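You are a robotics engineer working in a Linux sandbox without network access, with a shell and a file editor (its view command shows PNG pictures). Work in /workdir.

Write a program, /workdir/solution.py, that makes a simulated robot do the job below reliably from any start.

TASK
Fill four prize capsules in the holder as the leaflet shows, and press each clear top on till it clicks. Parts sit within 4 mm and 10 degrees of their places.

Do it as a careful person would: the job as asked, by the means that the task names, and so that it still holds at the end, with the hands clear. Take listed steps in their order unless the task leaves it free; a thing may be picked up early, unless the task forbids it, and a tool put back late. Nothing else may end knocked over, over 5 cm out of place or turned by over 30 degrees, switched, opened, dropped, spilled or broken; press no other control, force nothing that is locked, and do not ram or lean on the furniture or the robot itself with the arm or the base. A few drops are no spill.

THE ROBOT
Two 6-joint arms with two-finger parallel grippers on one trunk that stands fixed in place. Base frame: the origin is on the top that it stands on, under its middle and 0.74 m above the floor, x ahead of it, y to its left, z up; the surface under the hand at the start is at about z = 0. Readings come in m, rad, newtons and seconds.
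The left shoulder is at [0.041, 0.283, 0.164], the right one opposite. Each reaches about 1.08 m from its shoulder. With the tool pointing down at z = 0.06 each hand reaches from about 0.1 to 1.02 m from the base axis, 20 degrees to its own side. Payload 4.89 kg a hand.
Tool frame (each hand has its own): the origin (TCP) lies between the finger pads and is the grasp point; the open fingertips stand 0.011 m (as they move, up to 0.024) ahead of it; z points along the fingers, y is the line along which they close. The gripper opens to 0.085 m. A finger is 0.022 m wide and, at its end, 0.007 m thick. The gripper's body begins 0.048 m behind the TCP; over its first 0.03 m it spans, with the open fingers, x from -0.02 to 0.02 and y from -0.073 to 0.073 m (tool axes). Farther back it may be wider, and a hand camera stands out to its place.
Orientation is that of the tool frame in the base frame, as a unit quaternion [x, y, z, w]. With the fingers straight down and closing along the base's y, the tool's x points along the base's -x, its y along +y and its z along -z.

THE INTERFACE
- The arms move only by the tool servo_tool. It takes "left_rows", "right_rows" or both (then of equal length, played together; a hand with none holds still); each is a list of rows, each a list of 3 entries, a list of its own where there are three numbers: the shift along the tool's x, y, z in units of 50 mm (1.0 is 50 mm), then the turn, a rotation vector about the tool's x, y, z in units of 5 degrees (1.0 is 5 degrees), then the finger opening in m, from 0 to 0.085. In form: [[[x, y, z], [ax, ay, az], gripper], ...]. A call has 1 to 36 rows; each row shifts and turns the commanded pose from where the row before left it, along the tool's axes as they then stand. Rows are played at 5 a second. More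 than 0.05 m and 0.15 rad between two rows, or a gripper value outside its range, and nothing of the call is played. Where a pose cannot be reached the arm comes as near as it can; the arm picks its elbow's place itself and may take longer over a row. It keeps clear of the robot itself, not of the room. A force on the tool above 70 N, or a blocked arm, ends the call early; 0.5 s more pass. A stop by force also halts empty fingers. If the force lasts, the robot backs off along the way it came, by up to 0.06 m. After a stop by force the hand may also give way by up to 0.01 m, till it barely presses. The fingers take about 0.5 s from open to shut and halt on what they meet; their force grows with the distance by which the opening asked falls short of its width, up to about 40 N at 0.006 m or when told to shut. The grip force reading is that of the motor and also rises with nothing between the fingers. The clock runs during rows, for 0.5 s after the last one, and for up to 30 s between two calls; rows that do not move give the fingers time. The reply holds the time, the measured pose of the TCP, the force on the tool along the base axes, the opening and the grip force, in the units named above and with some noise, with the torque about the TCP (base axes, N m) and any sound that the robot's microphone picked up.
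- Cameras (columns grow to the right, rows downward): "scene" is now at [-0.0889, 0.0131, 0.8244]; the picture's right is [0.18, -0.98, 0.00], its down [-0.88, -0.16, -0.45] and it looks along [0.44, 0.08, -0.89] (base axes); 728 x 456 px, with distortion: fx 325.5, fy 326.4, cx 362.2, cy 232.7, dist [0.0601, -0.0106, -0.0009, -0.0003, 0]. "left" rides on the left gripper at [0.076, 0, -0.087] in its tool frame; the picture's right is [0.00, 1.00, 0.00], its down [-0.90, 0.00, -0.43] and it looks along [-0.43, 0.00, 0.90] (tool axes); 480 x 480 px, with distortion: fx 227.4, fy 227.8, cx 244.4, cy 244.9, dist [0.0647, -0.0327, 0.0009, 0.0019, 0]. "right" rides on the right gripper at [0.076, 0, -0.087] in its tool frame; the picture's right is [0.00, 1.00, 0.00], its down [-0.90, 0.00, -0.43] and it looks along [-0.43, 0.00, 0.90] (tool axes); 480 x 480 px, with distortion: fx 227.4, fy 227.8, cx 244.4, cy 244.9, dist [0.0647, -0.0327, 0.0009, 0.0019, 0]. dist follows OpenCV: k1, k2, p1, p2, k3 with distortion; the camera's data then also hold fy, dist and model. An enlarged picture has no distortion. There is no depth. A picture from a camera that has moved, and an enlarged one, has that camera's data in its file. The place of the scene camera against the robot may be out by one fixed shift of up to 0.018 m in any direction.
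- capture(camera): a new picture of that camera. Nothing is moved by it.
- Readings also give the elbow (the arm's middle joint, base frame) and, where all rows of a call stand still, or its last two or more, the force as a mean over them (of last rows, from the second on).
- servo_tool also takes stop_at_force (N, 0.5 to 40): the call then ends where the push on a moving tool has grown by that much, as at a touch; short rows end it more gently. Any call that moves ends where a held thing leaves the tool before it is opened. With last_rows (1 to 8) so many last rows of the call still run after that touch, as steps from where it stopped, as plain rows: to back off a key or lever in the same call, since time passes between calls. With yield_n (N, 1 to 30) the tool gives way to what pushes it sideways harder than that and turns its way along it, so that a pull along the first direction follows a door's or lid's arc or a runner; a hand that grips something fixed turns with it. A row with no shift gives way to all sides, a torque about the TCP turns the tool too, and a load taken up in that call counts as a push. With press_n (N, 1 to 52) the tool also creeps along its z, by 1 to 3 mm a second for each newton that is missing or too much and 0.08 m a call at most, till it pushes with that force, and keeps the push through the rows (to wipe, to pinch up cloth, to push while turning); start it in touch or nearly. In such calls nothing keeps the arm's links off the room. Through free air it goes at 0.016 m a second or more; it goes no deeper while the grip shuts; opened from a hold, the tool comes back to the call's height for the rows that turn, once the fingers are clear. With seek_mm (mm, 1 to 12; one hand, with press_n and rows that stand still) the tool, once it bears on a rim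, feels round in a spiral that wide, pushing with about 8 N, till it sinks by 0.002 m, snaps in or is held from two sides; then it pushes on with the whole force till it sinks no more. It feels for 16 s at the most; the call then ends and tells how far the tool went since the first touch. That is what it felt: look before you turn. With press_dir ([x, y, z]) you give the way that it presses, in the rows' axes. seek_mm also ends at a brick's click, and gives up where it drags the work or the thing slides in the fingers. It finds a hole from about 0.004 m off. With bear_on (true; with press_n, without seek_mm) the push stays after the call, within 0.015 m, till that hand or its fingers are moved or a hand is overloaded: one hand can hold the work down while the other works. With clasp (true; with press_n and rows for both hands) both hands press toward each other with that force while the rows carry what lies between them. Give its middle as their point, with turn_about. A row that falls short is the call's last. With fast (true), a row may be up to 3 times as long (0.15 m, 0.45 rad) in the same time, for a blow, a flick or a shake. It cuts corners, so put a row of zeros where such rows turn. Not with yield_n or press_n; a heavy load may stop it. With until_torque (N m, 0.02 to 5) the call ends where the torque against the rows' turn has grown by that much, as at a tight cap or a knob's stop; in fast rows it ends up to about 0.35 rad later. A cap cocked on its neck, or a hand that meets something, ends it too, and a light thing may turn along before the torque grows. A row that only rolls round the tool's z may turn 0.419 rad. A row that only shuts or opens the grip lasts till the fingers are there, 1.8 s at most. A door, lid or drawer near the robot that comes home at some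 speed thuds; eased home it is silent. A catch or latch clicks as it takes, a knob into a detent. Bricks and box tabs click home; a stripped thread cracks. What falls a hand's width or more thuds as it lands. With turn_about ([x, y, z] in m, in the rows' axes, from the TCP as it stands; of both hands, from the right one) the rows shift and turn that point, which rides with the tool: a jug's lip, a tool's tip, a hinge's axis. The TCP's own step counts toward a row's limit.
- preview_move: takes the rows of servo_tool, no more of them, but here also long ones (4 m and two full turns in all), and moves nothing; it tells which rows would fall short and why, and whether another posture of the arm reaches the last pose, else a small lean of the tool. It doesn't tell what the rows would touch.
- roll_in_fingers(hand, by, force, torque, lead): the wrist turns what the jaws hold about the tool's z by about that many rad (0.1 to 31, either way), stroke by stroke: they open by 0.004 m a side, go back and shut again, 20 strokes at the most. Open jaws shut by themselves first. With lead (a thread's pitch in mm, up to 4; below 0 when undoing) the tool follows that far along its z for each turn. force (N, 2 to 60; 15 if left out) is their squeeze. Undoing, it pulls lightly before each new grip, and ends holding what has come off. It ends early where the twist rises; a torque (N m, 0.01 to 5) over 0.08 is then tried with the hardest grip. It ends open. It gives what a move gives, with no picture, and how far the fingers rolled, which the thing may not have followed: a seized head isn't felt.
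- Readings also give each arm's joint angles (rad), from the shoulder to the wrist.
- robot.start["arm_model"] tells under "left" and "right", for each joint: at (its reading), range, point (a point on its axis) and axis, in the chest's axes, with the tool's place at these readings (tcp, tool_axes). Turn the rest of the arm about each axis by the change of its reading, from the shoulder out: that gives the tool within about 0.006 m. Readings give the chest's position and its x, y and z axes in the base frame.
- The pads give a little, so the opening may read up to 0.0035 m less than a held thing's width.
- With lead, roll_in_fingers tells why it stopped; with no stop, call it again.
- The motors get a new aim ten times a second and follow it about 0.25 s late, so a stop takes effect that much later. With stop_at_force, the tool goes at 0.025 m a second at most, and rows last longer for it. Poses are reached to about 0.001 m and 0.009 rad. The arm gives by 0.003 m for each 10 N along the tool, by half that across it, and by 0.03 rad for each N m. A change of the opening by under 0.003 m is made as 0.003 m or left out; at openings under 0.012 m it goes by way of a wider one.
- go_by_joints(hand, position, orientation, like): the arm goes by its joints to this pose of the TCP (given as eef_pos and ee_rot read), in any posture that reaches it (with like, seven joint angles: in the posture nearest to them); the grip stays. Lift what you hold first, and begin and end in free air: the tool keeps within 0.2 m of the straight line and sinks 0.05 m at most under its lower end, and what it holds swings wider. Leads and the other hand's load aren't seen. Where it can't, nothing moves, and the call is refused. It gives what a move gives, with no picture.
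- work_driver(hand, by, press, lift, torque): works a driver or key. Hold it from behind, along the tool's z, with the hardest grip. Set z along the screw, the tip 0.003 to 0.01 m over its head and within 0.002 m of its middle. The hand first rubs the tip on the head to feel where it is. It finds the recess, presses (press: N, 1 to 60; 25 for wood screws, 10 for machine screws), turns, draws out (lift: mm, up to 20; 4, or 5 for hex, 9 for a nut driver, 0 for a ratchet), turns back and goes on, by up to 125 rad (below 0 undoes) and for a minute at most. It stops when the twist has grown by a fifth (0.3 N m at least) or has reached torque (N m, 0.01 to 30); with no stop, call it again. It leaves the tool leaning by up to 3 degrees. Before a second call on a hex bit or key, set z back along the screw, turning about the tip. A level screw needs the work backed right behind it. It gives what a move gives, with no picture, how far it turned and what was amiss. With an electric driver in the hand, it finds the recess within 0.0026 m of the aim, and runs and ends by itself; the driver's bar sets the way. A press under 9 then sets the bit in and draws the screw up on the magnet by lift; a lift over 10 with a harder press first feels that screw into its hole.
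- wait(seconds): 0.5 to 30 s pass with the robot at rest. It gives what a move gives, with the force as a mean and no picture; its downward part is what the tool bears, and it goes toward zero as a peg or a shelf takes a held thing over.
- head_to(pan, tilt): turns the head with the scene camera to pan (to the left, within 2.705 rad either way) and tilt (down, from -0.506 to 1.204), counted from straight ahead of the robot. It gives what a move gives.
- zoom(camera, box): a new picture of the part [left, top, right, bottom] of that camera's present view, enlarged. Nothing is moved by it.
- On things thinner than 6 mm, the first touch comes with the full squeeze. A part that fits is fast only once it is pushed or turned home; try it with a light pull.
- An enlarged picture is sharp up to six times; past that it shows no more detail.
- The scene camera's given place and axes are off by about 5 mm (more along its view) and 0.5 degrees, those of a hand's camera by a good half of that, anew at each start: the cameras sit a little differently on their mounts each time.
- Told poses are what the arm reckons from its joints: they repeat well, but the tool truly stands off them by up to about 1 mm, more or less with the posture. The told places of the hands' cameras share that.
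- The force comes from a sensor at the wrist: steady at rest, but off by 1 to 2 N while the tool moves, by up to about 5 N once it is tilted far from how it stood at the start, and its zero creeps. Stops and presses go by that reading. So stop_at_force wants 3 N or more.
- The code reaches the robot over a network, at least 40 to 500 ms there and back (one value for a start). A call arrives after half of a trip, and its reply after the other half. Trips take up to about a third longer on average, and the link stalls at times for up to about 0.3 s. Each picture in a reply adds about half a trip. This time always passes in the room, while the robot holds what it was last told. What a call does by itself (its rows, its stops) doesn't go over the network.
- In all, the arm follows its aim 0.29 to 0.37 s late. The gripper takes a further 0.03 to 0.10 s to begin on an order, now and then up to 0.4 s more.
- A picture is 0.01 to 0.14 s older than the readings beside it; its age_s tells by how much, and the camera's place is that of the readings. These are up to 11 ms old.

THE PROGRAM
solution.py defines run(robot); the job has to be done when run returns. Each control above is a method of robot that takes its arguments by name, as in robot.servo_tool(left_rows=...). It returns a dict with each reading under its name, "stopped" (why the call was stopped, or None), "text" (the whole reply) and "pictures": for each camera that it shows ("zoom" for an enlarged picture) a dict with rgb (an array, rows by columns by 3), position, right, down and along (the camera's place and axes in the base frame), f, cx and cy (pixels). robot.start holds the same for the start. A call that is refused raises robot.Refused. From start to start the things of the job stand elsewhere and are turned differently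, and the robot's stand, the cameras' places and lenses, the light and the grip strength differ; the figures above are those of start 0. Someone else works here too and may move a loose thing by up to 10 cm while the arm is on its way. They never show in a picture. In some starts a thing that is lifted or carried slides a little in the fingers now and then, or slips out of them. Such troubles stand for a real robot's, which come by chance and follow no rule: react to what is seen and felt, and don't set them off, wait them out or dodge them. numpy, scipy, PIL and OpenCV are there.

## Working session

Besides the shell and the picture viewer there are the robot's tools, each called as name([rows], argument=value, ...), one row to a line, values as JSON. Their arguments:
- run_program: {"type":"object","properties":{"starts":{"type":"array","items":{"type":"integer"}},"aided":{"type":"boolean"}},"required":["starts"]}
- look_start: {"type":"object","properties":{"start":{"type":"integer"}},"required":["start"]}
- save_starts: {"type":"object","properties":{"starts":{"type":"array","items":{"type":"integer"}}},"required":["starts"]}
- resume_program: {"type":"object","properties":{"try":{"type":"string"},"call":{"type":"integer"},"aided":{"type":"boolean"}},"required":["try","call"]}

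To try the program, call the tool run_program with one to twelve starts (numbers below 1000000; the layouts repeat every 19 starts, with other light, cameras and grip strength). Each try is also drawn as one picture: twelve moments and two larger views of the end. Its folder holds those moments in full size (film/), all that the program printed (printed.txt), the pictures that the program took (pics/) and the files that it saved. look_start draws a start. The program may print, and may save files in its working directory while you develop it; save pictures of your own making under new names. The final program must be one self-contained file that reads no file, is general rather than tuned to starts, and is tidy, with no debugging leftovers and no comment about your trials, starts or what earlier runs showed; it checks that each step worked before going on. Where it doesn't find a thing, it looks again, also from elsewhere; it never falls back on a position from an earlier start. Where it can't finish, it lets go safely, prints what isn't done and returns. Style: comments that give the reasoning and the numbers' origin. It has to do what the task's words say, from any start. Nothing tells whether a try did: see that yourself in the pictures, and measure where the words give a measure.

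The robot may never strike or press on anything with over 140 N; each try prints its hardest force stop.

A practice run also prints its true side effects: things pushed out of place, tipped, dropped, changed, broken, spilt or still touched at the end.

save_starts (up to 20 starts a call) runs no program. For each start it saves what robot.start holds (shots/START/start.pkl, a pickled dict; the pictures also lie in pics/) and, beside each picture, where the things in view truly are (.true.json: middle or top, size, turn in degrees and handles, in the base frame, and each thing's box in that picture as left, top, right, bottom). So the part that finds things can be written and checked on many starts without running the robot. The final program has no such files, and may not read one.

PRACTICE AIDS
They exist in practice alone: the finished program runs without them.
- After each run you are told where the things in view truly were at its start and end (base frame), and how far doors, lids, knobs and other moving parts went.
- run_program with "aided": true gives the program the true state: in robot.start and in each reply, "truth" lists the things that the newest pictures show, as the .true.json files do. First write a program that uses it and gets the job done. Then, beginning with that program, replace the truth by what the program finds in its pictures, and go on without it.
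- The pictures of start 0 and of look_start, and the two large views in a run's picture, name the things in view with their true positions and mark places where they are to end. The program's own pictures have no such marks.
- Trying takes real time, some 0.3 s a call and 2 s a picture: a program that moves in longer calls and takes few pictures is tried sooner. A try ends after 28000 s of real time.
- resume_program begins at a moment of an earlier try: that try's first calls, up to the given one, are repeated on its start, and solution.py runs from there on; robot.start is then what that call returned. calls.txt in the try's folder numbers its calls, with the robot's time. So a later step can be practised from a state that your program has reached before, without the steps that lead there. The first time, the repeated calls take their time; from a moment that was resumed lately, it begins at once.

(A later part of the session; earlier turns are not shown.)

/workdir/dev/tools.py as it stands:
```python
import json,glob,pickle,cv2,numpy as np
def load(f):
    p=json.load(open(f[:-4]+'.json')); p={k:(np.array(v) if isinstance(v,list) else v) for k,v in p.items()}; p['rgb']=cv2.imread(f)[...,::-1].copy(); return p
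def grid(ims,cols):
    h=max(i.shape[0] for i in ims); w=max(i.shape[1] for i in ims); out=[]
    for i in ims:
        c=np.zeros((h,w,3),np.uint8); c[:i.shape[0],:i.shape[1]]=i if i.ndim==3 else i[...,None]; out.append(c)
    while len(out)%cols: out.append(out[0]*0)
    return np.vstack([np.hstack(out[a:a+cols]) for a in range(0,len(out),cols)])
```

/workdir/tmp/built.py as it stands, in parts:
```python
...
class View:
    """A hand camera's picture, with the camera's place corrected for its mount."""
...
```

```bash
cd /workdir; head -c 7000 runs/019_start8/printed.txt; echo; echo ==========; head -c 11000 runs/019_start23/printed.txt
```

```text
[40 52s] cal right 4 [0.2395, -0.0515, -0.0036] [0.4, 0.8, -2.2, 0.8, -0.2, 1.8] 0.98
[55 80s] cal left 4 [0.2387, -0.0503, -0.0006] [-1.6, 3.0, 6.4, 0.9, -1.8, -0.2] 0.94
[55 80s] note 8 top(0.19,-0.41)1.2 top(0.33,-0.40)1.1 top(0.10,-0.01)1.1 top(0.08,-0.18)1.1 yellow(0.35,0.11)1.0 heart(0.36,-0.25)1.0 green(0.27,0.12)1.0 star(0.36,-0.15)1.0 blue(0.25,0.32)0.8 die(0.18,0.12)0.7 flower(0.38,0.22)0.7 pink(0.33,0.02)0.6 top(0.37,0.54)0.4 die(0.25,0.62)0.4 die(0.25,0.58)0.3 top(0.31,0.54)0.3
[58 89s]  lie green l [0.268, 0.125, 0.014] q 0.76 err [-1.5, -0.7, 0.0] tilt 0/0
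[58 89s] pick green left [0.268, 0.125, 0.032, 1.92, 0.0]
[64 99s]  held green q 0.24 moved [-0.1, -0.5, -1.2] err [0.5, -0.5, 0.8] tilt 1/0 gap 0.0500 20.9
[67 102s]  held green q 0.34 moved [-1.0, 0.7, 1.5] err [-0.5, -0.1, -1.7] tilt 0/0 gap 0.0500 20.5
[70 107s]  put short 2.0 [0.2, -0.1, 2.0] [0.281, -0.092, 0.039, 1.92, 0.0]
[75 112s]  cup green [-0.1, -0.6] err [-1.5, -1.0, 0.0] tilt 0/0
[78 115s]  lie yellow l [0.35, 0.113, 0.014] q 0.78 err [-0.9, -1.1, 0.0] tilt 0/0
[78 115s] pick yellow left [0.35, 0.113, 0.032, 1.92, 0.0]
[84 124s]  held yellow q 0.25 moved [0.2, -0.6, -1.0] err [1.0, -0.8, 0.7] tilt 1/0 gap 0.0500 20.5
[87 127s]  held yellow q 0.32 moved [0.8, 0.8, -0.7] err [-1.0, -1.2, 0.6] tilt 2/0 gap 0.0500 20.7
[90 133s]  put short 1.8 [0.8, 0.1, 1.6] [0.281, -0.008, 0.039, 1.047, 0.0]
[95 138s]  cup yellow [-0.6, -0.2] err [-1.9, -0.6, 0.0] tilt 0/0
[98 142s]  lie blue l [0.257, 0.313, 0.014] q 0.76 err [-1.0, -0.8, 0.0] tilt 0/0
[98 142s] pick blue left [0.259, 0.311, 0.032, 2.269, -0.2]
[104 151s]  held blue q 0.50 moved [-0.2, 0.7, 0.3] err [-0.4, -0.2, -0.1] tilt 1/0 gap 0.0492 21.0
[104 151s]  aside -0.2
[109 161s]  put short 0.4 [0.2, -0.1, 0.2] [0.302, 0.24, 0.031, 2.269, -0.2]
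[114 166s]  lie blue l [0.3, 0.24, 0.014] q 0.77 err [-0.8, -0.7, 0.0] tilt 0/0
[114 166s] pick blue left [0.3, 0.24, 0.032, 2.269, 0.0]
[120 176s]  held blue q 0.25 moved [-0.8, -0.6, -1.3] err [1.2, 0.3, 1.1] tilt 1/0 gap 0.0488 20.6
[123 180s]  held blue q 0.17 moved [-0.2, 0.1, 0.3] err [-0.4, -0.4, -0.1] tilt 0/0 gap 0.0488 20.0
[128 189s]  put short 2.2 [0.4, 0.1, 2.2] [0.197, -0.092, 0.038, 1.745, 0.0]
[133 194s]  cup blue [-0.2, -0.4] err [-1.6, -0.7, 0.0] tilt 0/0
[136 197s]  lie pink l [0.341, 0.021, 0.014] q 0.76 err [-1.5, -0.5, 0.0] tilt 0/0
[136 197s] pick pink left [0.341, 0.021, 0.032, 0.524, 0.0]
[144 211s]  held pink q 0.53 moved [-0.6, 0.5, 0.6] err [-1.3, -1.0, -1.1] tilt 0/0 gap 0.0496 20.1
[147 215s]  held pink q 0.51 moved [0.3, -0.0, 0.4] err [-1.5, -0.7, -1.0] tilt 0/0 gap 0.0496 20.8
[150 220s]  put short 0.7 [-0.1, -0.3, 0.7] [0.197, -0.009, 0.039, 0.524, 0.0]
[155 225s]  cup pink [-0.3, -0.3] err [-1.6, -0.6, 0.0] tilt 0/0
[160 235s]  lie heart r [0.361, -0.254, 0.008] q 0.94 err [-1.1, -1.5, 0.0] yaw 0 tilt 0/0
[163 238s]  lie heart r [0.361, -0.254, 0.008] q 0.96 err [-1.3, -1.4, 0.0] yaw 0 tilt 0/0
[163 238s] pick heart right [0.361, -0.255, 0.034, 0.827, 0.0]
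[169 248s]  held heart q 0.87 moved [1.2, 0.2, -1.3] err [-2.0, -1.6, 1.1] yaw -0 tilt 1/0 gap 0.0211 20.6
[172 253s]  held heart q 0.71 moved [-11.2, 2.0, 9.6] err [2.1, -9.4, -8.3] yaw 4 tilt 26/1 gap 0.0211 20.7
[172 253s]  aside 0.0
[177 263s]  put short 0.8 [-0.5, 0.2, 0.6] [0.214, -0.19, 0.045, -1.571, 0.0]
[182 268s]  lie heart r [0.207, -0.196, 0.008] q 0.95 err [-0.5, -1.1, 0.0] yaw 1 tilt 0/0
[185 270s]  lie heart r [0.206, -0.196, 0.008] q 0.96 err [-0.6, -1.4, 0.0] yaw 0 tilt 0/0
[185 270s] pick heart right [0.209, -0.197, 0.034, -1.827, 0.0]
[191 280s]  held heart q 0.80 moved [1.1, -0.6, -0.9] err [-1.0, -0.5, 0.4] yaw -4 tilt 0/0 gap 0.0207 16.5
[194 283s]  held heart q 0.77 moved [-3.2, -0.6, 4.7] err [1.1, -3.6, -3.7] yaw -10 tilt 27/0 gap 0.0207 17.0
[194 283s]  aside 0.0
[199 293s]  put short 0.8 [0.2, 0.7, 0.3] [0.217, -0.195, 0.04, -0.524, 0.0]
[204 298s]  lie heart r [0.212, -0.197, 0.008] q 0.94 err [-1.2, -0.8, 0.0] yaw 0 tilt 0/0
[207 300s]  lie heart r [0.212, -0.197, 0.008] q 0.94 err [-1.1, -0.7, 0.0] yaw -0 tilt 0/0
[207 300s] pick heart right [0.213, -0.194, 0.034, -0.439, 0.0]
[215 314s]  held heart q 0.86 moved [-0.4, -0.7, -0.1] err [-0.8, -1.2, -0.1] yaw 1 tilt 0/0 gap 0.0207 16.9
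[218 316s]  held heart q 0.76 moved [-1.3, 0.4, 1.3] err [0.4, -1.5, -1.2] yaw -11 tilt 25/0 gap 0.0207 17.0
[218 316s]  aside 0.0
[223 326s]  put short 0.6 [0.4, 0.2, -0.4] [0.216, -0.196, 0.036, -0.524, 0.0]
[228 331s]  lie heart r [0.214, -0.199, 0.008] q 0.94 err [-0.6, -1.2, 0.0] yaw -0 tilt 0/0
[231 333s]  lie heart r [0.214, -0.2, 0.008] q 0.94 err [-0.6, -1.5, 0.0] yaw -2 tilt 0/0
[231 333s] pick heart right [0.216, -0.197, 0.034, -0.463, 0.0]
[237 342s]  held heart q 0.86 moved [-0.0, -0.9, 0.0] err [-1.1, -1.4, -0.3] yaw 1 tilt 0/0 gap 0.0207 17.1
[240 345s]  held heart q 0.77 moved [-1.0, -0.5, -0.1] err [-0.2, -1.7, -0.3] yaw -1 tilt 6/0 gap 0.0207 16.7
[243 349s]  put short 0.3 [-0.2, -0.1, -0.2] [0.2, -0.09, 0.062, -0.737, 0.0]
[248 354s]  lie heart r [0.197, -0.098, 0.019] q 0.48 err [2.5, -3.6, 0.5] yaw -123 tilt 0/90
[248 354s]  cup blue [-0.5, 0.2] err [-1.1, -1.2, 0.0] tilt 0/0
[248 354s]  nudge [0.1, -4.2] 73
[256 361s]  lie heart r [0.194, -0.1, 0.019] q 0.49 err [-0.6, -5.9, 0.5] yaw -63 tilt 0/90
[256 361s]  cup blue [-0.4, 0.3] err [-1.0, -1.1, 0.0] tilt 0/0
[256 361s]  nudge [-3.0, -6.6] 13
[264 369s]  lie heart r [0.195, -0.098, 0.019] q 0.50 err [-0.1, -3.9, 0.5] yaw -82 tilt 0/90
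[264 369s]  cup blue [-0.4, 0.2] err [-1.0, -1.2, 0.0] tilt 0/0
[264 369s]  nudge [-2.5, -4.6] 32
[272 376s]  lie heart r [0.198, -0.098, 0.019] q 0.50 err [2.7, -4.3, 0.5] yaw -129 tilt 0/90
[272 376s]  cup blue [-0.4, 0.2] err [-1.0, -1.2, 0.0] tilt 0/0
[272 376s]  nudge [0.3, -4.9] 79
[280 384s]  lie heart r [0.197, -0.098, 0.019] q 0.50 err [2.4, -3.9, 0.5] yaw -125 tilt 0/90
[280 384s]  cup blue [-0.4, 0.3] err [-1.0, -1.0, 0.0] tilt 0/0
[280 384s]  nudge [-0.0, -4.6] 75
[288 391s]  lie heart r [0.198, -0.098, 0.019] q 0.49 err [2.9, -3.9, 0.5] yaw -131 tilt 0/90
[288 391s]  cup blue [-0.5, 0.3] err [-1.1, -1.1, 0.0] tilt 0/0
[288 391s]  nudge [0.5, -4.5] 81
[296 398s]  lie heart r [0.197, -0.098, 0.019] q 0.49 err [2.4, -3.6, 0.5] yaw -121 tilt 0/90
[296 398s]  cup blue [-0.4, 0.3] err [-1.0, -1.0, 0.0] tilt 0/0
[296 398s]  nudge [0.0, -4.2] 71
[304 406s]  lie heart r [0.197, -0.098, 0.019] q 0.51 err [2.3, -4.1, 0.5] yaw -127 tilt 0/90
[304 406s]  cup blue [-0.3, 0.4] err [-0.9, -0.9, 0.0] tilt 0/0
[304 406s]  nudge [-0.1, -4.7] 77
[312 413s]  lie heart r [0.197, -0.098, 0.019] q 0.50 err [2.3, -4.4, 0.5] yaw -128 tilt 0/90
[312 413s]  cup blue [-0.4, 0.1] err [-1.0, -1.3, 0.0] tilt 0/0
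[312 413s]  nudge [-0.1, -5.1] 78
[320 420s]  lie heart r [0.197, -0.097, 0.019] q 0.51 err [1.5, -3.4, 0.5] yaw -118 tilt 0/90
[320 420s]  cup blue [-0.5, 0.2] err [-1.1, -1.2, 0.0] tilt 0/0
[320 420s]  nudge [-0.9, -4.0] 68
heart: the heart will not stay in the middle of its cup
[325 426s] RECOVER [0.198, -0.095
==========
[40 54s] cal right 4 [0.2889, 0.0992, 0.0007] [-0.8, 0.4, -1.3, 1.2, 1.2, -0.9] 0.97
[55 80s] cal left 4 [0.289, 0.1001, 0.0012] [1.6, 0.2, -1.2, -0.2, 1.3, 0.2] 0.96
[55 80s] note 8 top(0.35,-0.23)1.0 blue(0.29,0.43)1.0 yellow(0.18,0.03)1.0 top(0.19,-0.07)1.0 heart(0.10,-0.17)1.0 top(0.40,-0.10)1.0 star(0.39,0.05)1.0 top(0.22,-0.18)0.9 die(0.42,-0.01)0.9 flower(0.40,0.12)0.8 green(0.23,0.30)0.8 pink(0.18,0.16)0.7 top(0.03,-0.56)0.5 top(0.03,-0.61)0.3
[58 90s]  lie green l [0.236, 0.304, 0.014] q 0.75 err [-0.5, 0.4, 0.0] tilt 0/0
[58 90s] pick green left [0.239, 0.303, 0.032, 2.618, -0.2]
[64 100s]  held green q 0.50 moved [0.1, 0.1, 0.1] err [-0.2, 0.5, -0.4] tilt 1/0 gap 0.0493 17.4
[64 100s]  aside -0.2
[69 109s]  put short 0.6 [0.2, -0.1, 0.5] [0.261, 0.261, 0.031, 2.618, -0.2]
[74 115s]  lie green l [0.258, 0.262, 0.014] q 0.76 err [-0.9, -0.1, 0.0] tilt 0/0
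[74 115s] pick green left [0.258, 0.262, 0.032, 2.618, 0.0]
[80 125s]  held green q 0.29 moved [-0.4, 0.1, -0.7] err [-1.6, 0.8, 1.3] tilt 3/0 gap 0.0493 18.0
[83 128s]  held green q 0.38 moved [-0.2, 0.4, 1.1] err [-0.8, 0.4, -0.9] tilt 1/0 gap 0.0493 18.0
[86 134s]  put short 1.7 [-0.0, -0.4, 1.7] [0.331, 0.058, 0.039, 2.269, 0.0]
[91 138s]  cup green [-0.0, -0.6] err [-1.0, 0.6, 0.0] tilt 0/0
[94 143s]  lie yellow l [0.185, 0.03, 0.014] q 0.74 err [-1.2, 0.6, 0.0] tilt 0/0
[94 143s] pick yellow left [0.185, 0.03, 0.032, 0.524, 0.0]
[100 153s]  held yellow q 0.20 moved [-0.2, 0.2, 0.1] err [-1.0, -1.2, -0.7] tilt 1/0 gap 0.0496 17.6
[103 157s]  held yellow q 0.52 moved [-0.8, 1.0, 1.2] err [-0.5, 0.1, -1.4] tilt 1/0 gap 0.0496 17.5
[106 163s]  put short 0.2 [0.2, -0.0, 0.1] [0.331, 0.141, 0.04, 0.524, 0.0]
[111 168s]  cup yellow [-0.2, -0.3] err [-1.3, -0.1, 0.0] tilt 0/0
[114 171s]  lie blue l [0.296, 0.431, 0.014] q 0.79 err [-1.0, 0.1, -0.0] tilt 0/0
[114 171s] pick blue left [0.298, 0.432, 0.032, 0.524, 0.2]
[120 181s]  held blue q 0.41 moved [-0.4, 0.8, 1.2] err [-0.5, 0.6, -1.5] tilt 1/0 gap 0.0496 17.8
[120 181s]  aside 0.2
[125 191s]  put short 1.1 [0.3, -0.1, 1.1] [0.302, 0.326, 0.031, 0.524, 0.2]
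[130 196s]  lie blue l [0.3, 0.326, 0.014] q 0.77 err [-1.4, 0.8, 0.0] tilt 0/0
[130 196s] pick blue left [0.3, 0.326, 0.032, 0.524, 0.0]
[136 206s]  held blue q 0.47 moved [-0.1, 0.8, 1.1] err [-0.5, 0.7, -1.1] tilt 1/1 gap 0.0496 17.7
[139 210s]  held blue q 0.44 moved [-0.3, 0.5, -0.1] err [-1.5, 0.2, -1.2] tilt 1/1 gap 0.0496 18.0
[142 216s]  put short 0.5 [0.2, 0.0, 0.4] [0.247, 0.057, 0.04, 0.524, 0.0]
[147 221s]  cup blue [0.0, 0.4] err [-1.0, 0.4, 0.0] tilt 0/0
[150 223s]  lie pink l [0.182, 0.157, 0.014] q 0.75 err [-1.4, 0.9, 0.0] tilt 0/0
[153 226s]  lie pink l [0.182, 0.157, 0.014] q 0.75 err [-1.5, 0.8, 0.0] tilt 0/0
[153 226s] pick pink left [0.182, 0.157, 0.032, 0.0, 0.0]
[159 236s]  held pink q 0.59 moved [0.2, 0.8, -0.6] err [-1.1, 0.8, 0.7] tilt 0/0 gap 0.0500 17.8
[162 238s]  held pink q 0.62 moved [0.1, -0.0, -0.2] err [-1.0, 0.6, 0.7] tilt 0/0 gap 0.0496 17.1
[165 243s]  put short 2.3 [-0.2, -0.2, 2.3] [0.248, 0.141, 0.038, 0.0, 0.0]
[170 248s]  cup pink [0.2, 0.1] err [-0.9, 0.2, 0.0] tilt 0/0
heart: the left hand cannot get to [0.3  0.6  0.33 0.   0.  ]
[172 254s] RECOVER [0.296, 0.601, 0.327, 0.0, 0.0] 
[175 256s] note 1 top(0.35,-0.23)1.0 top(0.19,-0.07)1.0 heart(0.10,-0.17)1.0 top(0.40,-0.10)1.0 star(0.39,0.05)1.0 top(0.22,-0.18)0.9 die(0.42,-0.01)0.9 flower(0.40,0.12)0.8 top(0.03,-0.56)0.5 top(0.03,-0.61)0.3
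[180 266s]  lie heart r [0.099, -0.168, 0.008] q 0.97 err [-1.4, 0.1, 0.0] yaw -1 tilt 0/0
[180 266s] pick heart right [0.098, -0.171, 0.034, -0.03, 0.0]
[186 277s]  held heart q 0.87 moved [0.1, 0.4, -0.4] err [-1.0, 0.2, 0.1] yaw -0 tilt 0/0 gap 0.0207 17.7
[189 282s]  held heart q 0.83 moved [-0.9, 0.9, 0.5] err [-2.1, -0.0, -0.6] yaw -2 tilt 0/0 gap 0.0207 17.8
[192 286s]  put short 0.7 [0.6, -0.2, -0.4] [0.249, 0.054, 0.062, 0.761, 0.0]
[197 291s]  lie heart r [0.248, 0.059, 0.019] q 0.76 err [-0.6, 0.3, -0.0] yaw 1 tilt 0/0
[197 291s]  cup blue [-0.2, -0.3] err [-1.3, -1.1, 0.0] tilt 0/0
[197 291s]  nudge [1.5, 2.1] -17
[207 302s]  lie heart r [0.247, 0.058, 0.019] q 0.76 err [-0.7, -0.0, -0.0] yaw 1 tilt 0/0
[207 302s]  cup blue [-0.0, 0.0] err [-1.1, -0.8, 0.0] tilt 0/0
[207 302s]  nudge [0.4, 0.8] -10
[217 313s]  lie heart r [0.246, 0.057, 0.019] q 0.77 err [-1.7, -1.0, -0.0] yaw 3 tilt 0/0
[217 313s]  cup blue [-0.4, -0.1] err [-1.5, -0.9, 0.0] tilt 0/0
[217 313s]  nudge [-0.6, -0.2] -8
[227 324s]  lie heart r [0.247, 0.056, 0.019] q 0.76 err [-0.9, -1.7, -0.0] yaw 11 tilt 0/0
[227 324s]  cup blue [-0.4, 0.2] err [-1.5, -0.6, 0.0] tilt 0/0
[227 324s]  nudge [0.2, -0.9] -15
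[237 336s]  lie heart r [0.247, 0.058, 0.019] q 0.77 err [-0.7, -0.3, -0.0] yaw -0 tilt 0/0
[237 336s]  cup blue [-0.1, 0.3] err [-1.2, -0.5, 0.0] tilt 0/0
[240 338s]  lie die r [0.419, -0.013, 0.009] q 0.81 err [-1.7, -0.6, 0.0] yaw 0 tilt 0/0
[243 341s]  lie die r [0.419, -0.013, 0.009] q 0.88 err [-1.6, -0.8, 0.0] yaw 0 tilt 0/0
[243 341s] pick die right [0.419, -0.013, 0.037, 0.771, 0.0]
[249 351s]  held die q 0.86 moved [0.2, 0.7, -0.1] err [-2.1, -0.9, -0.3] yaw 0 tilt 1/0 gap 0.0180 18.0
[252 357s]  held die q 0.69 moved [-1.8, -0.2, -0.0] err [-0.8, -1.3, 0.2] yaw -0 tilt 1/0 gap 0.0180 18.3
[255 362s]  put short 0.2 [-0.1, 0.1, 0.0] [0.249, 0.142, 0.062, 3.145, 0.0]
[260 366s]  lie die r [0.246, 0.14, 0.021] q 0.81 err [-0.4, -1.0, -0.0] yaw -90 tilt 0/0
[260 366s]  cup pink [0.8, -0.2] err [-0.4, -1.0, 0.0] tilt 0/0
[260 366s]  nudge [-1.2, -1.2] -12
[270 378s]  lie die r [0.247, 0.141, 0.021] q 0.82 err [-0.8, -1.4, -0.0] yaw -90 tilt 0/0
[270 378s]  cup pink [0.9, -0.2] err [-0.2, -1.0, 0.0] tilt 0/0
[273 380s]  lie star r [0.394, 0.054, 0.008] q 0.87 err [-0.6, -0.2, 0.0] yaw 0 tilt 0/0
[273 380s] pick star right [0.394, 0.053, 0.034, 3.303, 0.0]
[279 391s]  held star q 0.84 moved [0.1, 0.6, 0.2] err [-0.4, -0.9, -0.2] yaw 0 tilt 2/0 gap 0.0218 18.3
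[281 394s]   servo {} stopped in row 9 (right hand): the held thing left the tool; the commanded pose is now the [0.3337, 0.0569, 0.0753] [0.3, 0.1, 0.7]
star: the part slipped out of the fingers
[281 394s] RECOVER [0.334, 0.057, 0.075, 2.272, 0.001] stopped in row 9 (right hand): the held thing left the tool; the commanded pose is now the
[284 396s] note 1 top(0.35,-0.23)1.0 top(0.40,-0.10)1.0 top(0.22,-0.18)0.9 top(0.03,-0.56)0.5 top(0.03,-0.61)0.3 top(0.19,-0.07)1.1 star(0.45,0.15)1.0 flower(0.40,0.11)0.9 green(0.33,0.06)0.8 yellow(0.33,0.14)0.7 heart(0.24,0.06)0.7 pink(0.25,0.14)0.5
star: the left hand cannot get to [ 0.45  0.15  0.08  0.31 -0.  ]
[288 406s] RECOVER [0.454, 0.149, 0.081, 0.314, -0.0] 
[291 408s] note 1 top(0.35,-0.23)1.0 top(0.40,-0.10)1.0 top(0.22,-0.18)0.9 top(0.03,-0.56)0.5 top(0.03,-0.61)0.3 top(0.19,-0.07)1.1 green(0.33,0.06)0.8 yellow(0.33,0.14)0.7 heart(0.24,0.06)0.7 pink(0.25,0.14)0.5 star(0.45,0.15)1.0 die(0.51,0.35)0.6 top(0.41,-0.07)0.4 die(0.47,0.23)0.4
[294 412s]  lie star l [0.451, 0.154, 0.01] q 0.96 err [-1.4, 0.8, -1.3] yaw -90 tilt 90/90
[297 414s]  lie star l [0.451, 0.154, 0.01] q 0.97 err [-1.2, 0.8, -1.3] yaw 90 tilt 90/90
[300 418s]  lie star l [0.451, 0.154, 0.01] q 0.91 err [-1.4, 1.3, -1.3] yaw -90 tilt 90/90
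[303 422s]  lie star l [0.451, 0.154, 0.01] q 0.96 err [-1.4, 0.9, -1.3] yaw -91 tilt 90/90
[303 422s] pick star left [0.451, 0.154, 0.03, 0.0, -0.0]
[309 432s]  held star q 0.84 moved [0.2, 0.8, -0.2] err [-0.9, 0.4, -0.9] yaw -90 tilt 90/90 gap 0.0235 18.7
[309 432s]  aside -0.0
[314 445s]  put short 1.4 [-0.3, -0.1, 1.3] [0.383, 0.262, 0.03, -2.443, -0.0]
[320 458s]  lie star l [0.381, 0.262, 0.01] q 0.92 err [-1.0, 0.3, -1.3] yaw -91 tilt 90/90
[320 458s] pick star left [0.381, 0.25, 0.03, 1.594, -0.55]
[326 468s]  held star q 0.83 moved [-0.3, 0.9, 0.6] err [-1.2, 0.9, -1.5] yaw -94 tilt 88/90 gap 0.0228 18.3
[326 468s]  aside 0.75
[331 479s]  put short 0.3 [0.1, 0.0, -0.3] [0.382, 0.278, 0.026, 1.745, 0.75]
[336 486s]  lie star l [0.384, 0.262, 0.008] q 0.96 err [-1.3, 0.4, 0.0] yaw -72 tilt 0/0
[336 486s] pick star left [0.383, 0.262, 0.028, 1.454, -0.0]
[342 496s]  held star q 0.88 moved [0.9, 1.3, 0.1] err [-1.2, -0.4, -0.1] yaw -1 tilt 1/0 gap 0.0218 18.9
[342 496s]  aside -0.0
[347 507s]  put short 0.5 [0.1, -0.2, 0.5] [0.385, 0.262, 0.028, -0.175, -0.0]
[352 513s]  lie star l [0.383, 0.261, 0.008] q 0.96 err [-1.1, 0.5, 0.0] yaw 0 tilt 0/0
[352 513s] pick star left [0.383, 0.262, 0.028, -0.152, -0.0]
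[358 523s]  held star q 0.81 moved [0.5, -0.1, 0.3] err [-1.8, 0.3, 0.3] yaw -1 tilt 2/0 gap 0.0218 18.3
[358 523s]  aside -0.0
[363 532s]  put short 0.8 [-0.5, 0.3, 0.6] [0.384, 0.263, 0.027, -0.175, -0.0]
[368 537s]  lie star l [0.384, 0.263, 0.008] q 0.96 err [-0.5, 0.3, 0.0] yaw 0 tilt 0/0
[368 537s] pick star left [0.385, 0.264, 0.028, -0.173, -0.0]
[374 547s]  held star q 0.81 moved [0.8, 0.2, -0.1] err [-1.2, 0.5, 0.0] yaw -1 tilt 2/0 gap 0.0218 17.6
[374 547s]  aside -0.0
[381 560s]  put short 1.1 [-0.2, 0.7, 0.8] [0.386, 0.263, 0.028, -0.175, -0.0]
[386 565s]  lie star l [0.384, 0.263, 0.008] q 0.96 err [-0.7, 0.3, 0.0] yaw 0 tilt 0/0
[386 565s] pick star left [0.384, 0.264, 0.028, -0.167, -0.0]
[392 575s]  held star q 0.81 moved [0.2, 0.3, 0.1] err [-1.1, 0.5, -0.3] yaw -0 tilt 1/0 gap 0.0218 18.7
[392 575s]  aside -0.0
[399 587s]  put short 0.6 [0.2, 0.2, 0.5] [0.384, 0.263, 0.028, -0.175, -0.0]
[404 593s]  lie star l [0.385, 0.263, 0.008] q 0.96 err [-0.3, 0.7, 0.0] yaw -0 tilt 0/0
[404 593s] pick star left [0.385, 0.264, 0.028, -0.176, -0.0]
[410 602s]  held star q 0.81 moved [0.1, 0.3, 0.0] err [-0.6, -0.0, -0.2] yaw -1 tilt 2/0 gap 0.0218 18.6
[410 602s]  aside -0.0
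[415 612s]  put short 1.0 [0.7, 0.3, 0.6] [0.385, 0.263, 0.028, -0.349, -0.0]
[420 617s]  lie star l [0.385, 0.262, 0.008] q 0.96 err [-1.0, 0.2, 0.0] yaw 0 tilt 0/0
[420 617s] pick star left [0.385, 0.263, 0.028, -0.347, -0.0]
[426 627s]  held star q 0.82 moved [0.6, 0.3, -0.2] err [-1.8, 0.7, 0.6] yaw -0 tilt 2/0 gap 0.0218 18.9
[426 627s]  aside -0.0
[431 636s]  put short 1.0 [-0.5, 0.3, 0.8] [0.385, 0.262, 0.027, -0.349, -0.0]
[436 642s]  lie star l [0.384, 0.262, 0.008] q 0.96 err [-1.3, -0.1, 0.0] yaw 0 tilt 0/0
[436 642s] pick star left [0.384, 0.263, 0.028, -0.348, -0.0]
[442 651s]  held star q 0.82 moved [0.1, 0.1, -0.2] err [-1.2, -0.1, 0.2] yaw -1 tilt 2/0 gap 0.0218 18.3
[442 651s]  aside -0.0
[447 661s]  put short 0.8 [-0.0, -0.3, 0.7] [0.385, 0.263, 0.028, -0.349, -0.0]
[452 666s]  lie star l [0.384, 0.262, 0.008] q 0.96 err [-0.4, 0.7, 0.0] yaw 0 tilt 0/0
[452 666s] pick star left [0.385, 0.263, 0.028, -0.348, -0.0]
[458 676s]  held star q 0.82 moved [0.7, 0.2, -0.1] err [-1.2, 0.7, 0.4] yaw -1 tilt 2/0 gap 0.0221 18.8
[458 676s]  aside -0.0
[463 685s]  put short 0.9 [-0.0, -0.3, 0.8] [0.385, 0.263, 0.027, -0.349, -0.0]
[468 690s]  lie star l [0.384, 0.262, 0.008] q 0.96 err [-0.6, 0.8, 0.0] yaw 1 tilt 0/0
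[468 690s] pick star left [0.385, 0.263, 0.028, -0.339, -0.0]
[474 700s]  held star q 0.81 moved [0.0, 0
```

```bash
cd /workdir; ls runs/019_start8/pics | head -20; cat tmp/sheet.py; python3 tmp/sheet.py tmp/a.png 4 380 runs/019_start8/pics/{169,172,240,248,256,264}_zoom.png runs/019_start23/pics/{189,197,252,260,237,279}_zoom.png
```

```text
000_left.json
000_left.png
000_right.json
000_right.png
000_scene.json
000_scene.png
006_left.json
006_left.png
009_left.json
009_left.png
013_left.json
013_left.png
016_left.json
016_left.png
022_right.json
022_right.png
025_right.json
025_right.png
029_right.json
029_right.png
import sys,cv2,numpy as np,os
# usage: sheet.py out cols size files...
out,cols,size=sys.argv[1],int(sys.argv[2]),int(sys.argv[3]); ims=[]
for f in sys.argv[4:]:
    im=cv2.imread(f); s=size/max(im.shape[:2]); im=cv2.resize(im,None,fx=s,fy=s,interpolation=cv2.INTER_AREA if s<1 else cv2.INTER_CUBIC)
    c=np.zeros((size,size,3),np.uint8); c[:im.shape[0],:im.shape[1]]=im[:size,:size]; cv2.putText(c,os.path.basename(f)[:-4],(4,14),0,.45,(0,0,255),1); ims.append(c)
while len(ims)%cols: ims.append(ims[0]*0)
cv2.imwrite(out,np.vstack([np.hstack(ims[a:a+cols]) for a in range(0,len(ims),cols)]))[ WARN:0@0.011] global loadsave.cpp:275 findDecoder imread_('runs/019_start8/pics/169_zoom.png'): can't open/read file: check file path/integrity
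Traceback (most recent call last):
  File "/workdir/tmp/sheet.py", line 5, in <module>
    im=cv2.imread(f); s=size/max(im.shape[:2]); im=cv2.resize(im,None,fx=s,fy=s,interpolation=cv2.INTER_AREA if s<1 else cv2.INTER_CUBIC)
                                 ^^^^^^^^
AttributeError: 'NoneType' object has no attribute 'shape'
```

View /workdir/tmp/a.png

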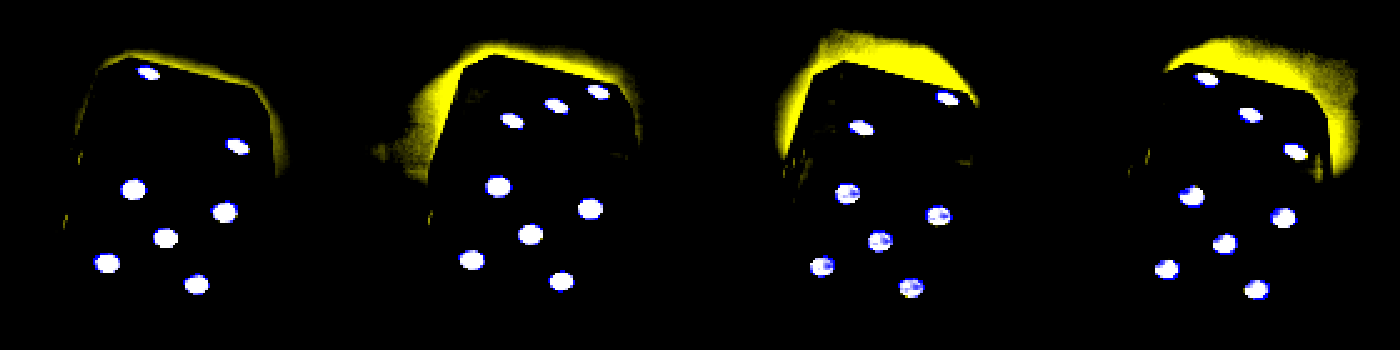

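```bash
cd /workdir; ls runs/019_start8/pics | grep png | sed -n '12,50p' | tr '\n' ' '; sed -n '160,175p' runs/019_start8/calls.txt | cut -c1-150; ls runs/019_start8
```

```text
036_zoom.png 040_zoom.png 044_zoom.png 047_zoom.png 055_zoom.png 059_zoom.png 062_zoom.png 066_zoom.png 070_zoom.png 078_zoom.png 081_zoom.png 091_zoom.png 094_zoom.png 1008_zoom.png 1016_zoom.png 101_zoom.png 1024_zoom.png 1032_zoom.png 1040_zoom.png 1048_zoom.png 1057_right.png 105_zoom.png 1060_zoom.png 1069_zoom.png 1077_zoom.png 1085_zoom.png 1093_zoom.png 1101_zoom.png 1109_zoom.png 1117_zoom.png 1125_zoom.png 1134_zoom.png 1143_right.png 114_zoom.png 117_zoom.png 125_zoom.png 136_zoom.png 143_zoom.png 147_zoom.png 160 235.3 s zoom
161 235.8 s preview_move
162 238.3 s servo_tool
163 238.3 s zoom
164 240.1 s servo_tool
165 242.7 s servo_tool
166 244.3 s servo_tool
167 246.0 s servo_tool
168 247.8 s servo_tool
169 247.9 s zoom
170 248.1 s preview_move
171 252.9 s servo_tool
172 253.0 s zoom
173 255.0 s preview_move
174 256.8 s servo_tool
175 258.1 s servo_tool
calls.txt
film
film.png
pics
printed.txt
rec.pkl
solution.py
```

```bash
cd /workdir; cat > dev/rec.py <<'E'
"""Helpers to replay the pictures of a run offline."""
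import sys,os,glob,re,pickle,numpy as np,cv2
sys.path.insert(0,'/workdir/dev')
def pic_files(run):
    calls=[l.split() for l in open(f'{run}/calls.txt') if l[0].isdigit()]
    ns=[int(c[0]) for c in calls if c[-1]=='zoom']
    fs=glob.glob(f'{run}/pics/*zoom*.png')
    def key(f):
        b=os.path.basename(f); m=re.findall(r'\d+',b); return (int(m[0]),len(b),b)
    fs.sort(key=key)
    assert len(fs)==len(ns),(len(fs),len(ns))
    return dict(zip(ns,fs))
class H: pass
def records(run,S):
    files=pic_files(run)
    for tag,n,name,mount,grey,holder,pic,args,truth in pickle.load(open(f'{run}/rec.pkl','rb')):
        h=H(); h.name,h.mount,h.grey,h.holder,h.pose=name,mount,grey,holder,None
        yield tag,n,(lambda pic=pic,n=n,h=h: S.View(dict(pic,rgb=cv2.imread(files[n])[...,::-1].copy()),h)),args,truth
if __name__=='__main__':
    # rec.py out cols size run:n,n,n run:n,...
    fs=[]
    for a in sys.argv[4:]:
        r,ns=a.split(':'); f=pic_files(glob.glob(f'/workdir/runs/{r}')[0]); fs+=[f[int(n)] for n in ns.split(',')]
    os.system(f'python3 /workdir/tmp/sheet.py {" ".join(sys.argv[1:4])} {" ".join(fs)}')
E
cat dev/off.py; python3 dev/rec.py tmp/a.png 4 380 019_start8:169,172,240,248,256,264 019_start23:189,197,252,260,237,279
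```

```text
import sys,os,glob,json,pickle,time,importlib.util,numpy as np,cv2
sys.path.insert(0,'/workdir/dev')
from tools import load,grid
np.set_printoptions(suppress=True,linewidth=200,precision=4)
def build(*names):
    src=''.join(open('/workdir/dev/'+n).read() for n in names); open('/workdir/tmp/built.py','w').write(src)
    spec=importlib.util.spec_from_file_location('built','/workdir/tmp/built.py'); S=importlib.util.module_from_spec(spec); spec.loader.exec_module(S); return S
class FakeHand:
    def __init__(s,side): s.side=side; s.pose=None; s.mount=np.zeros(6); s.grey=np.full(3,180.)
def survey(S,run):
    V=[]
    for side,n in ((1,'left'),(-1,'right')):
        h=FakeHand(side); vs=[S.View(load(f),h) for f in sorted(glob.glob(f'{run}/pics/*_{n}.png'))[1:5]]
        h.grey=np.median(np.concatenate([v.rgb[:270].reshape(-1,3) for v in vs]),0); V+=vs
    return V
```

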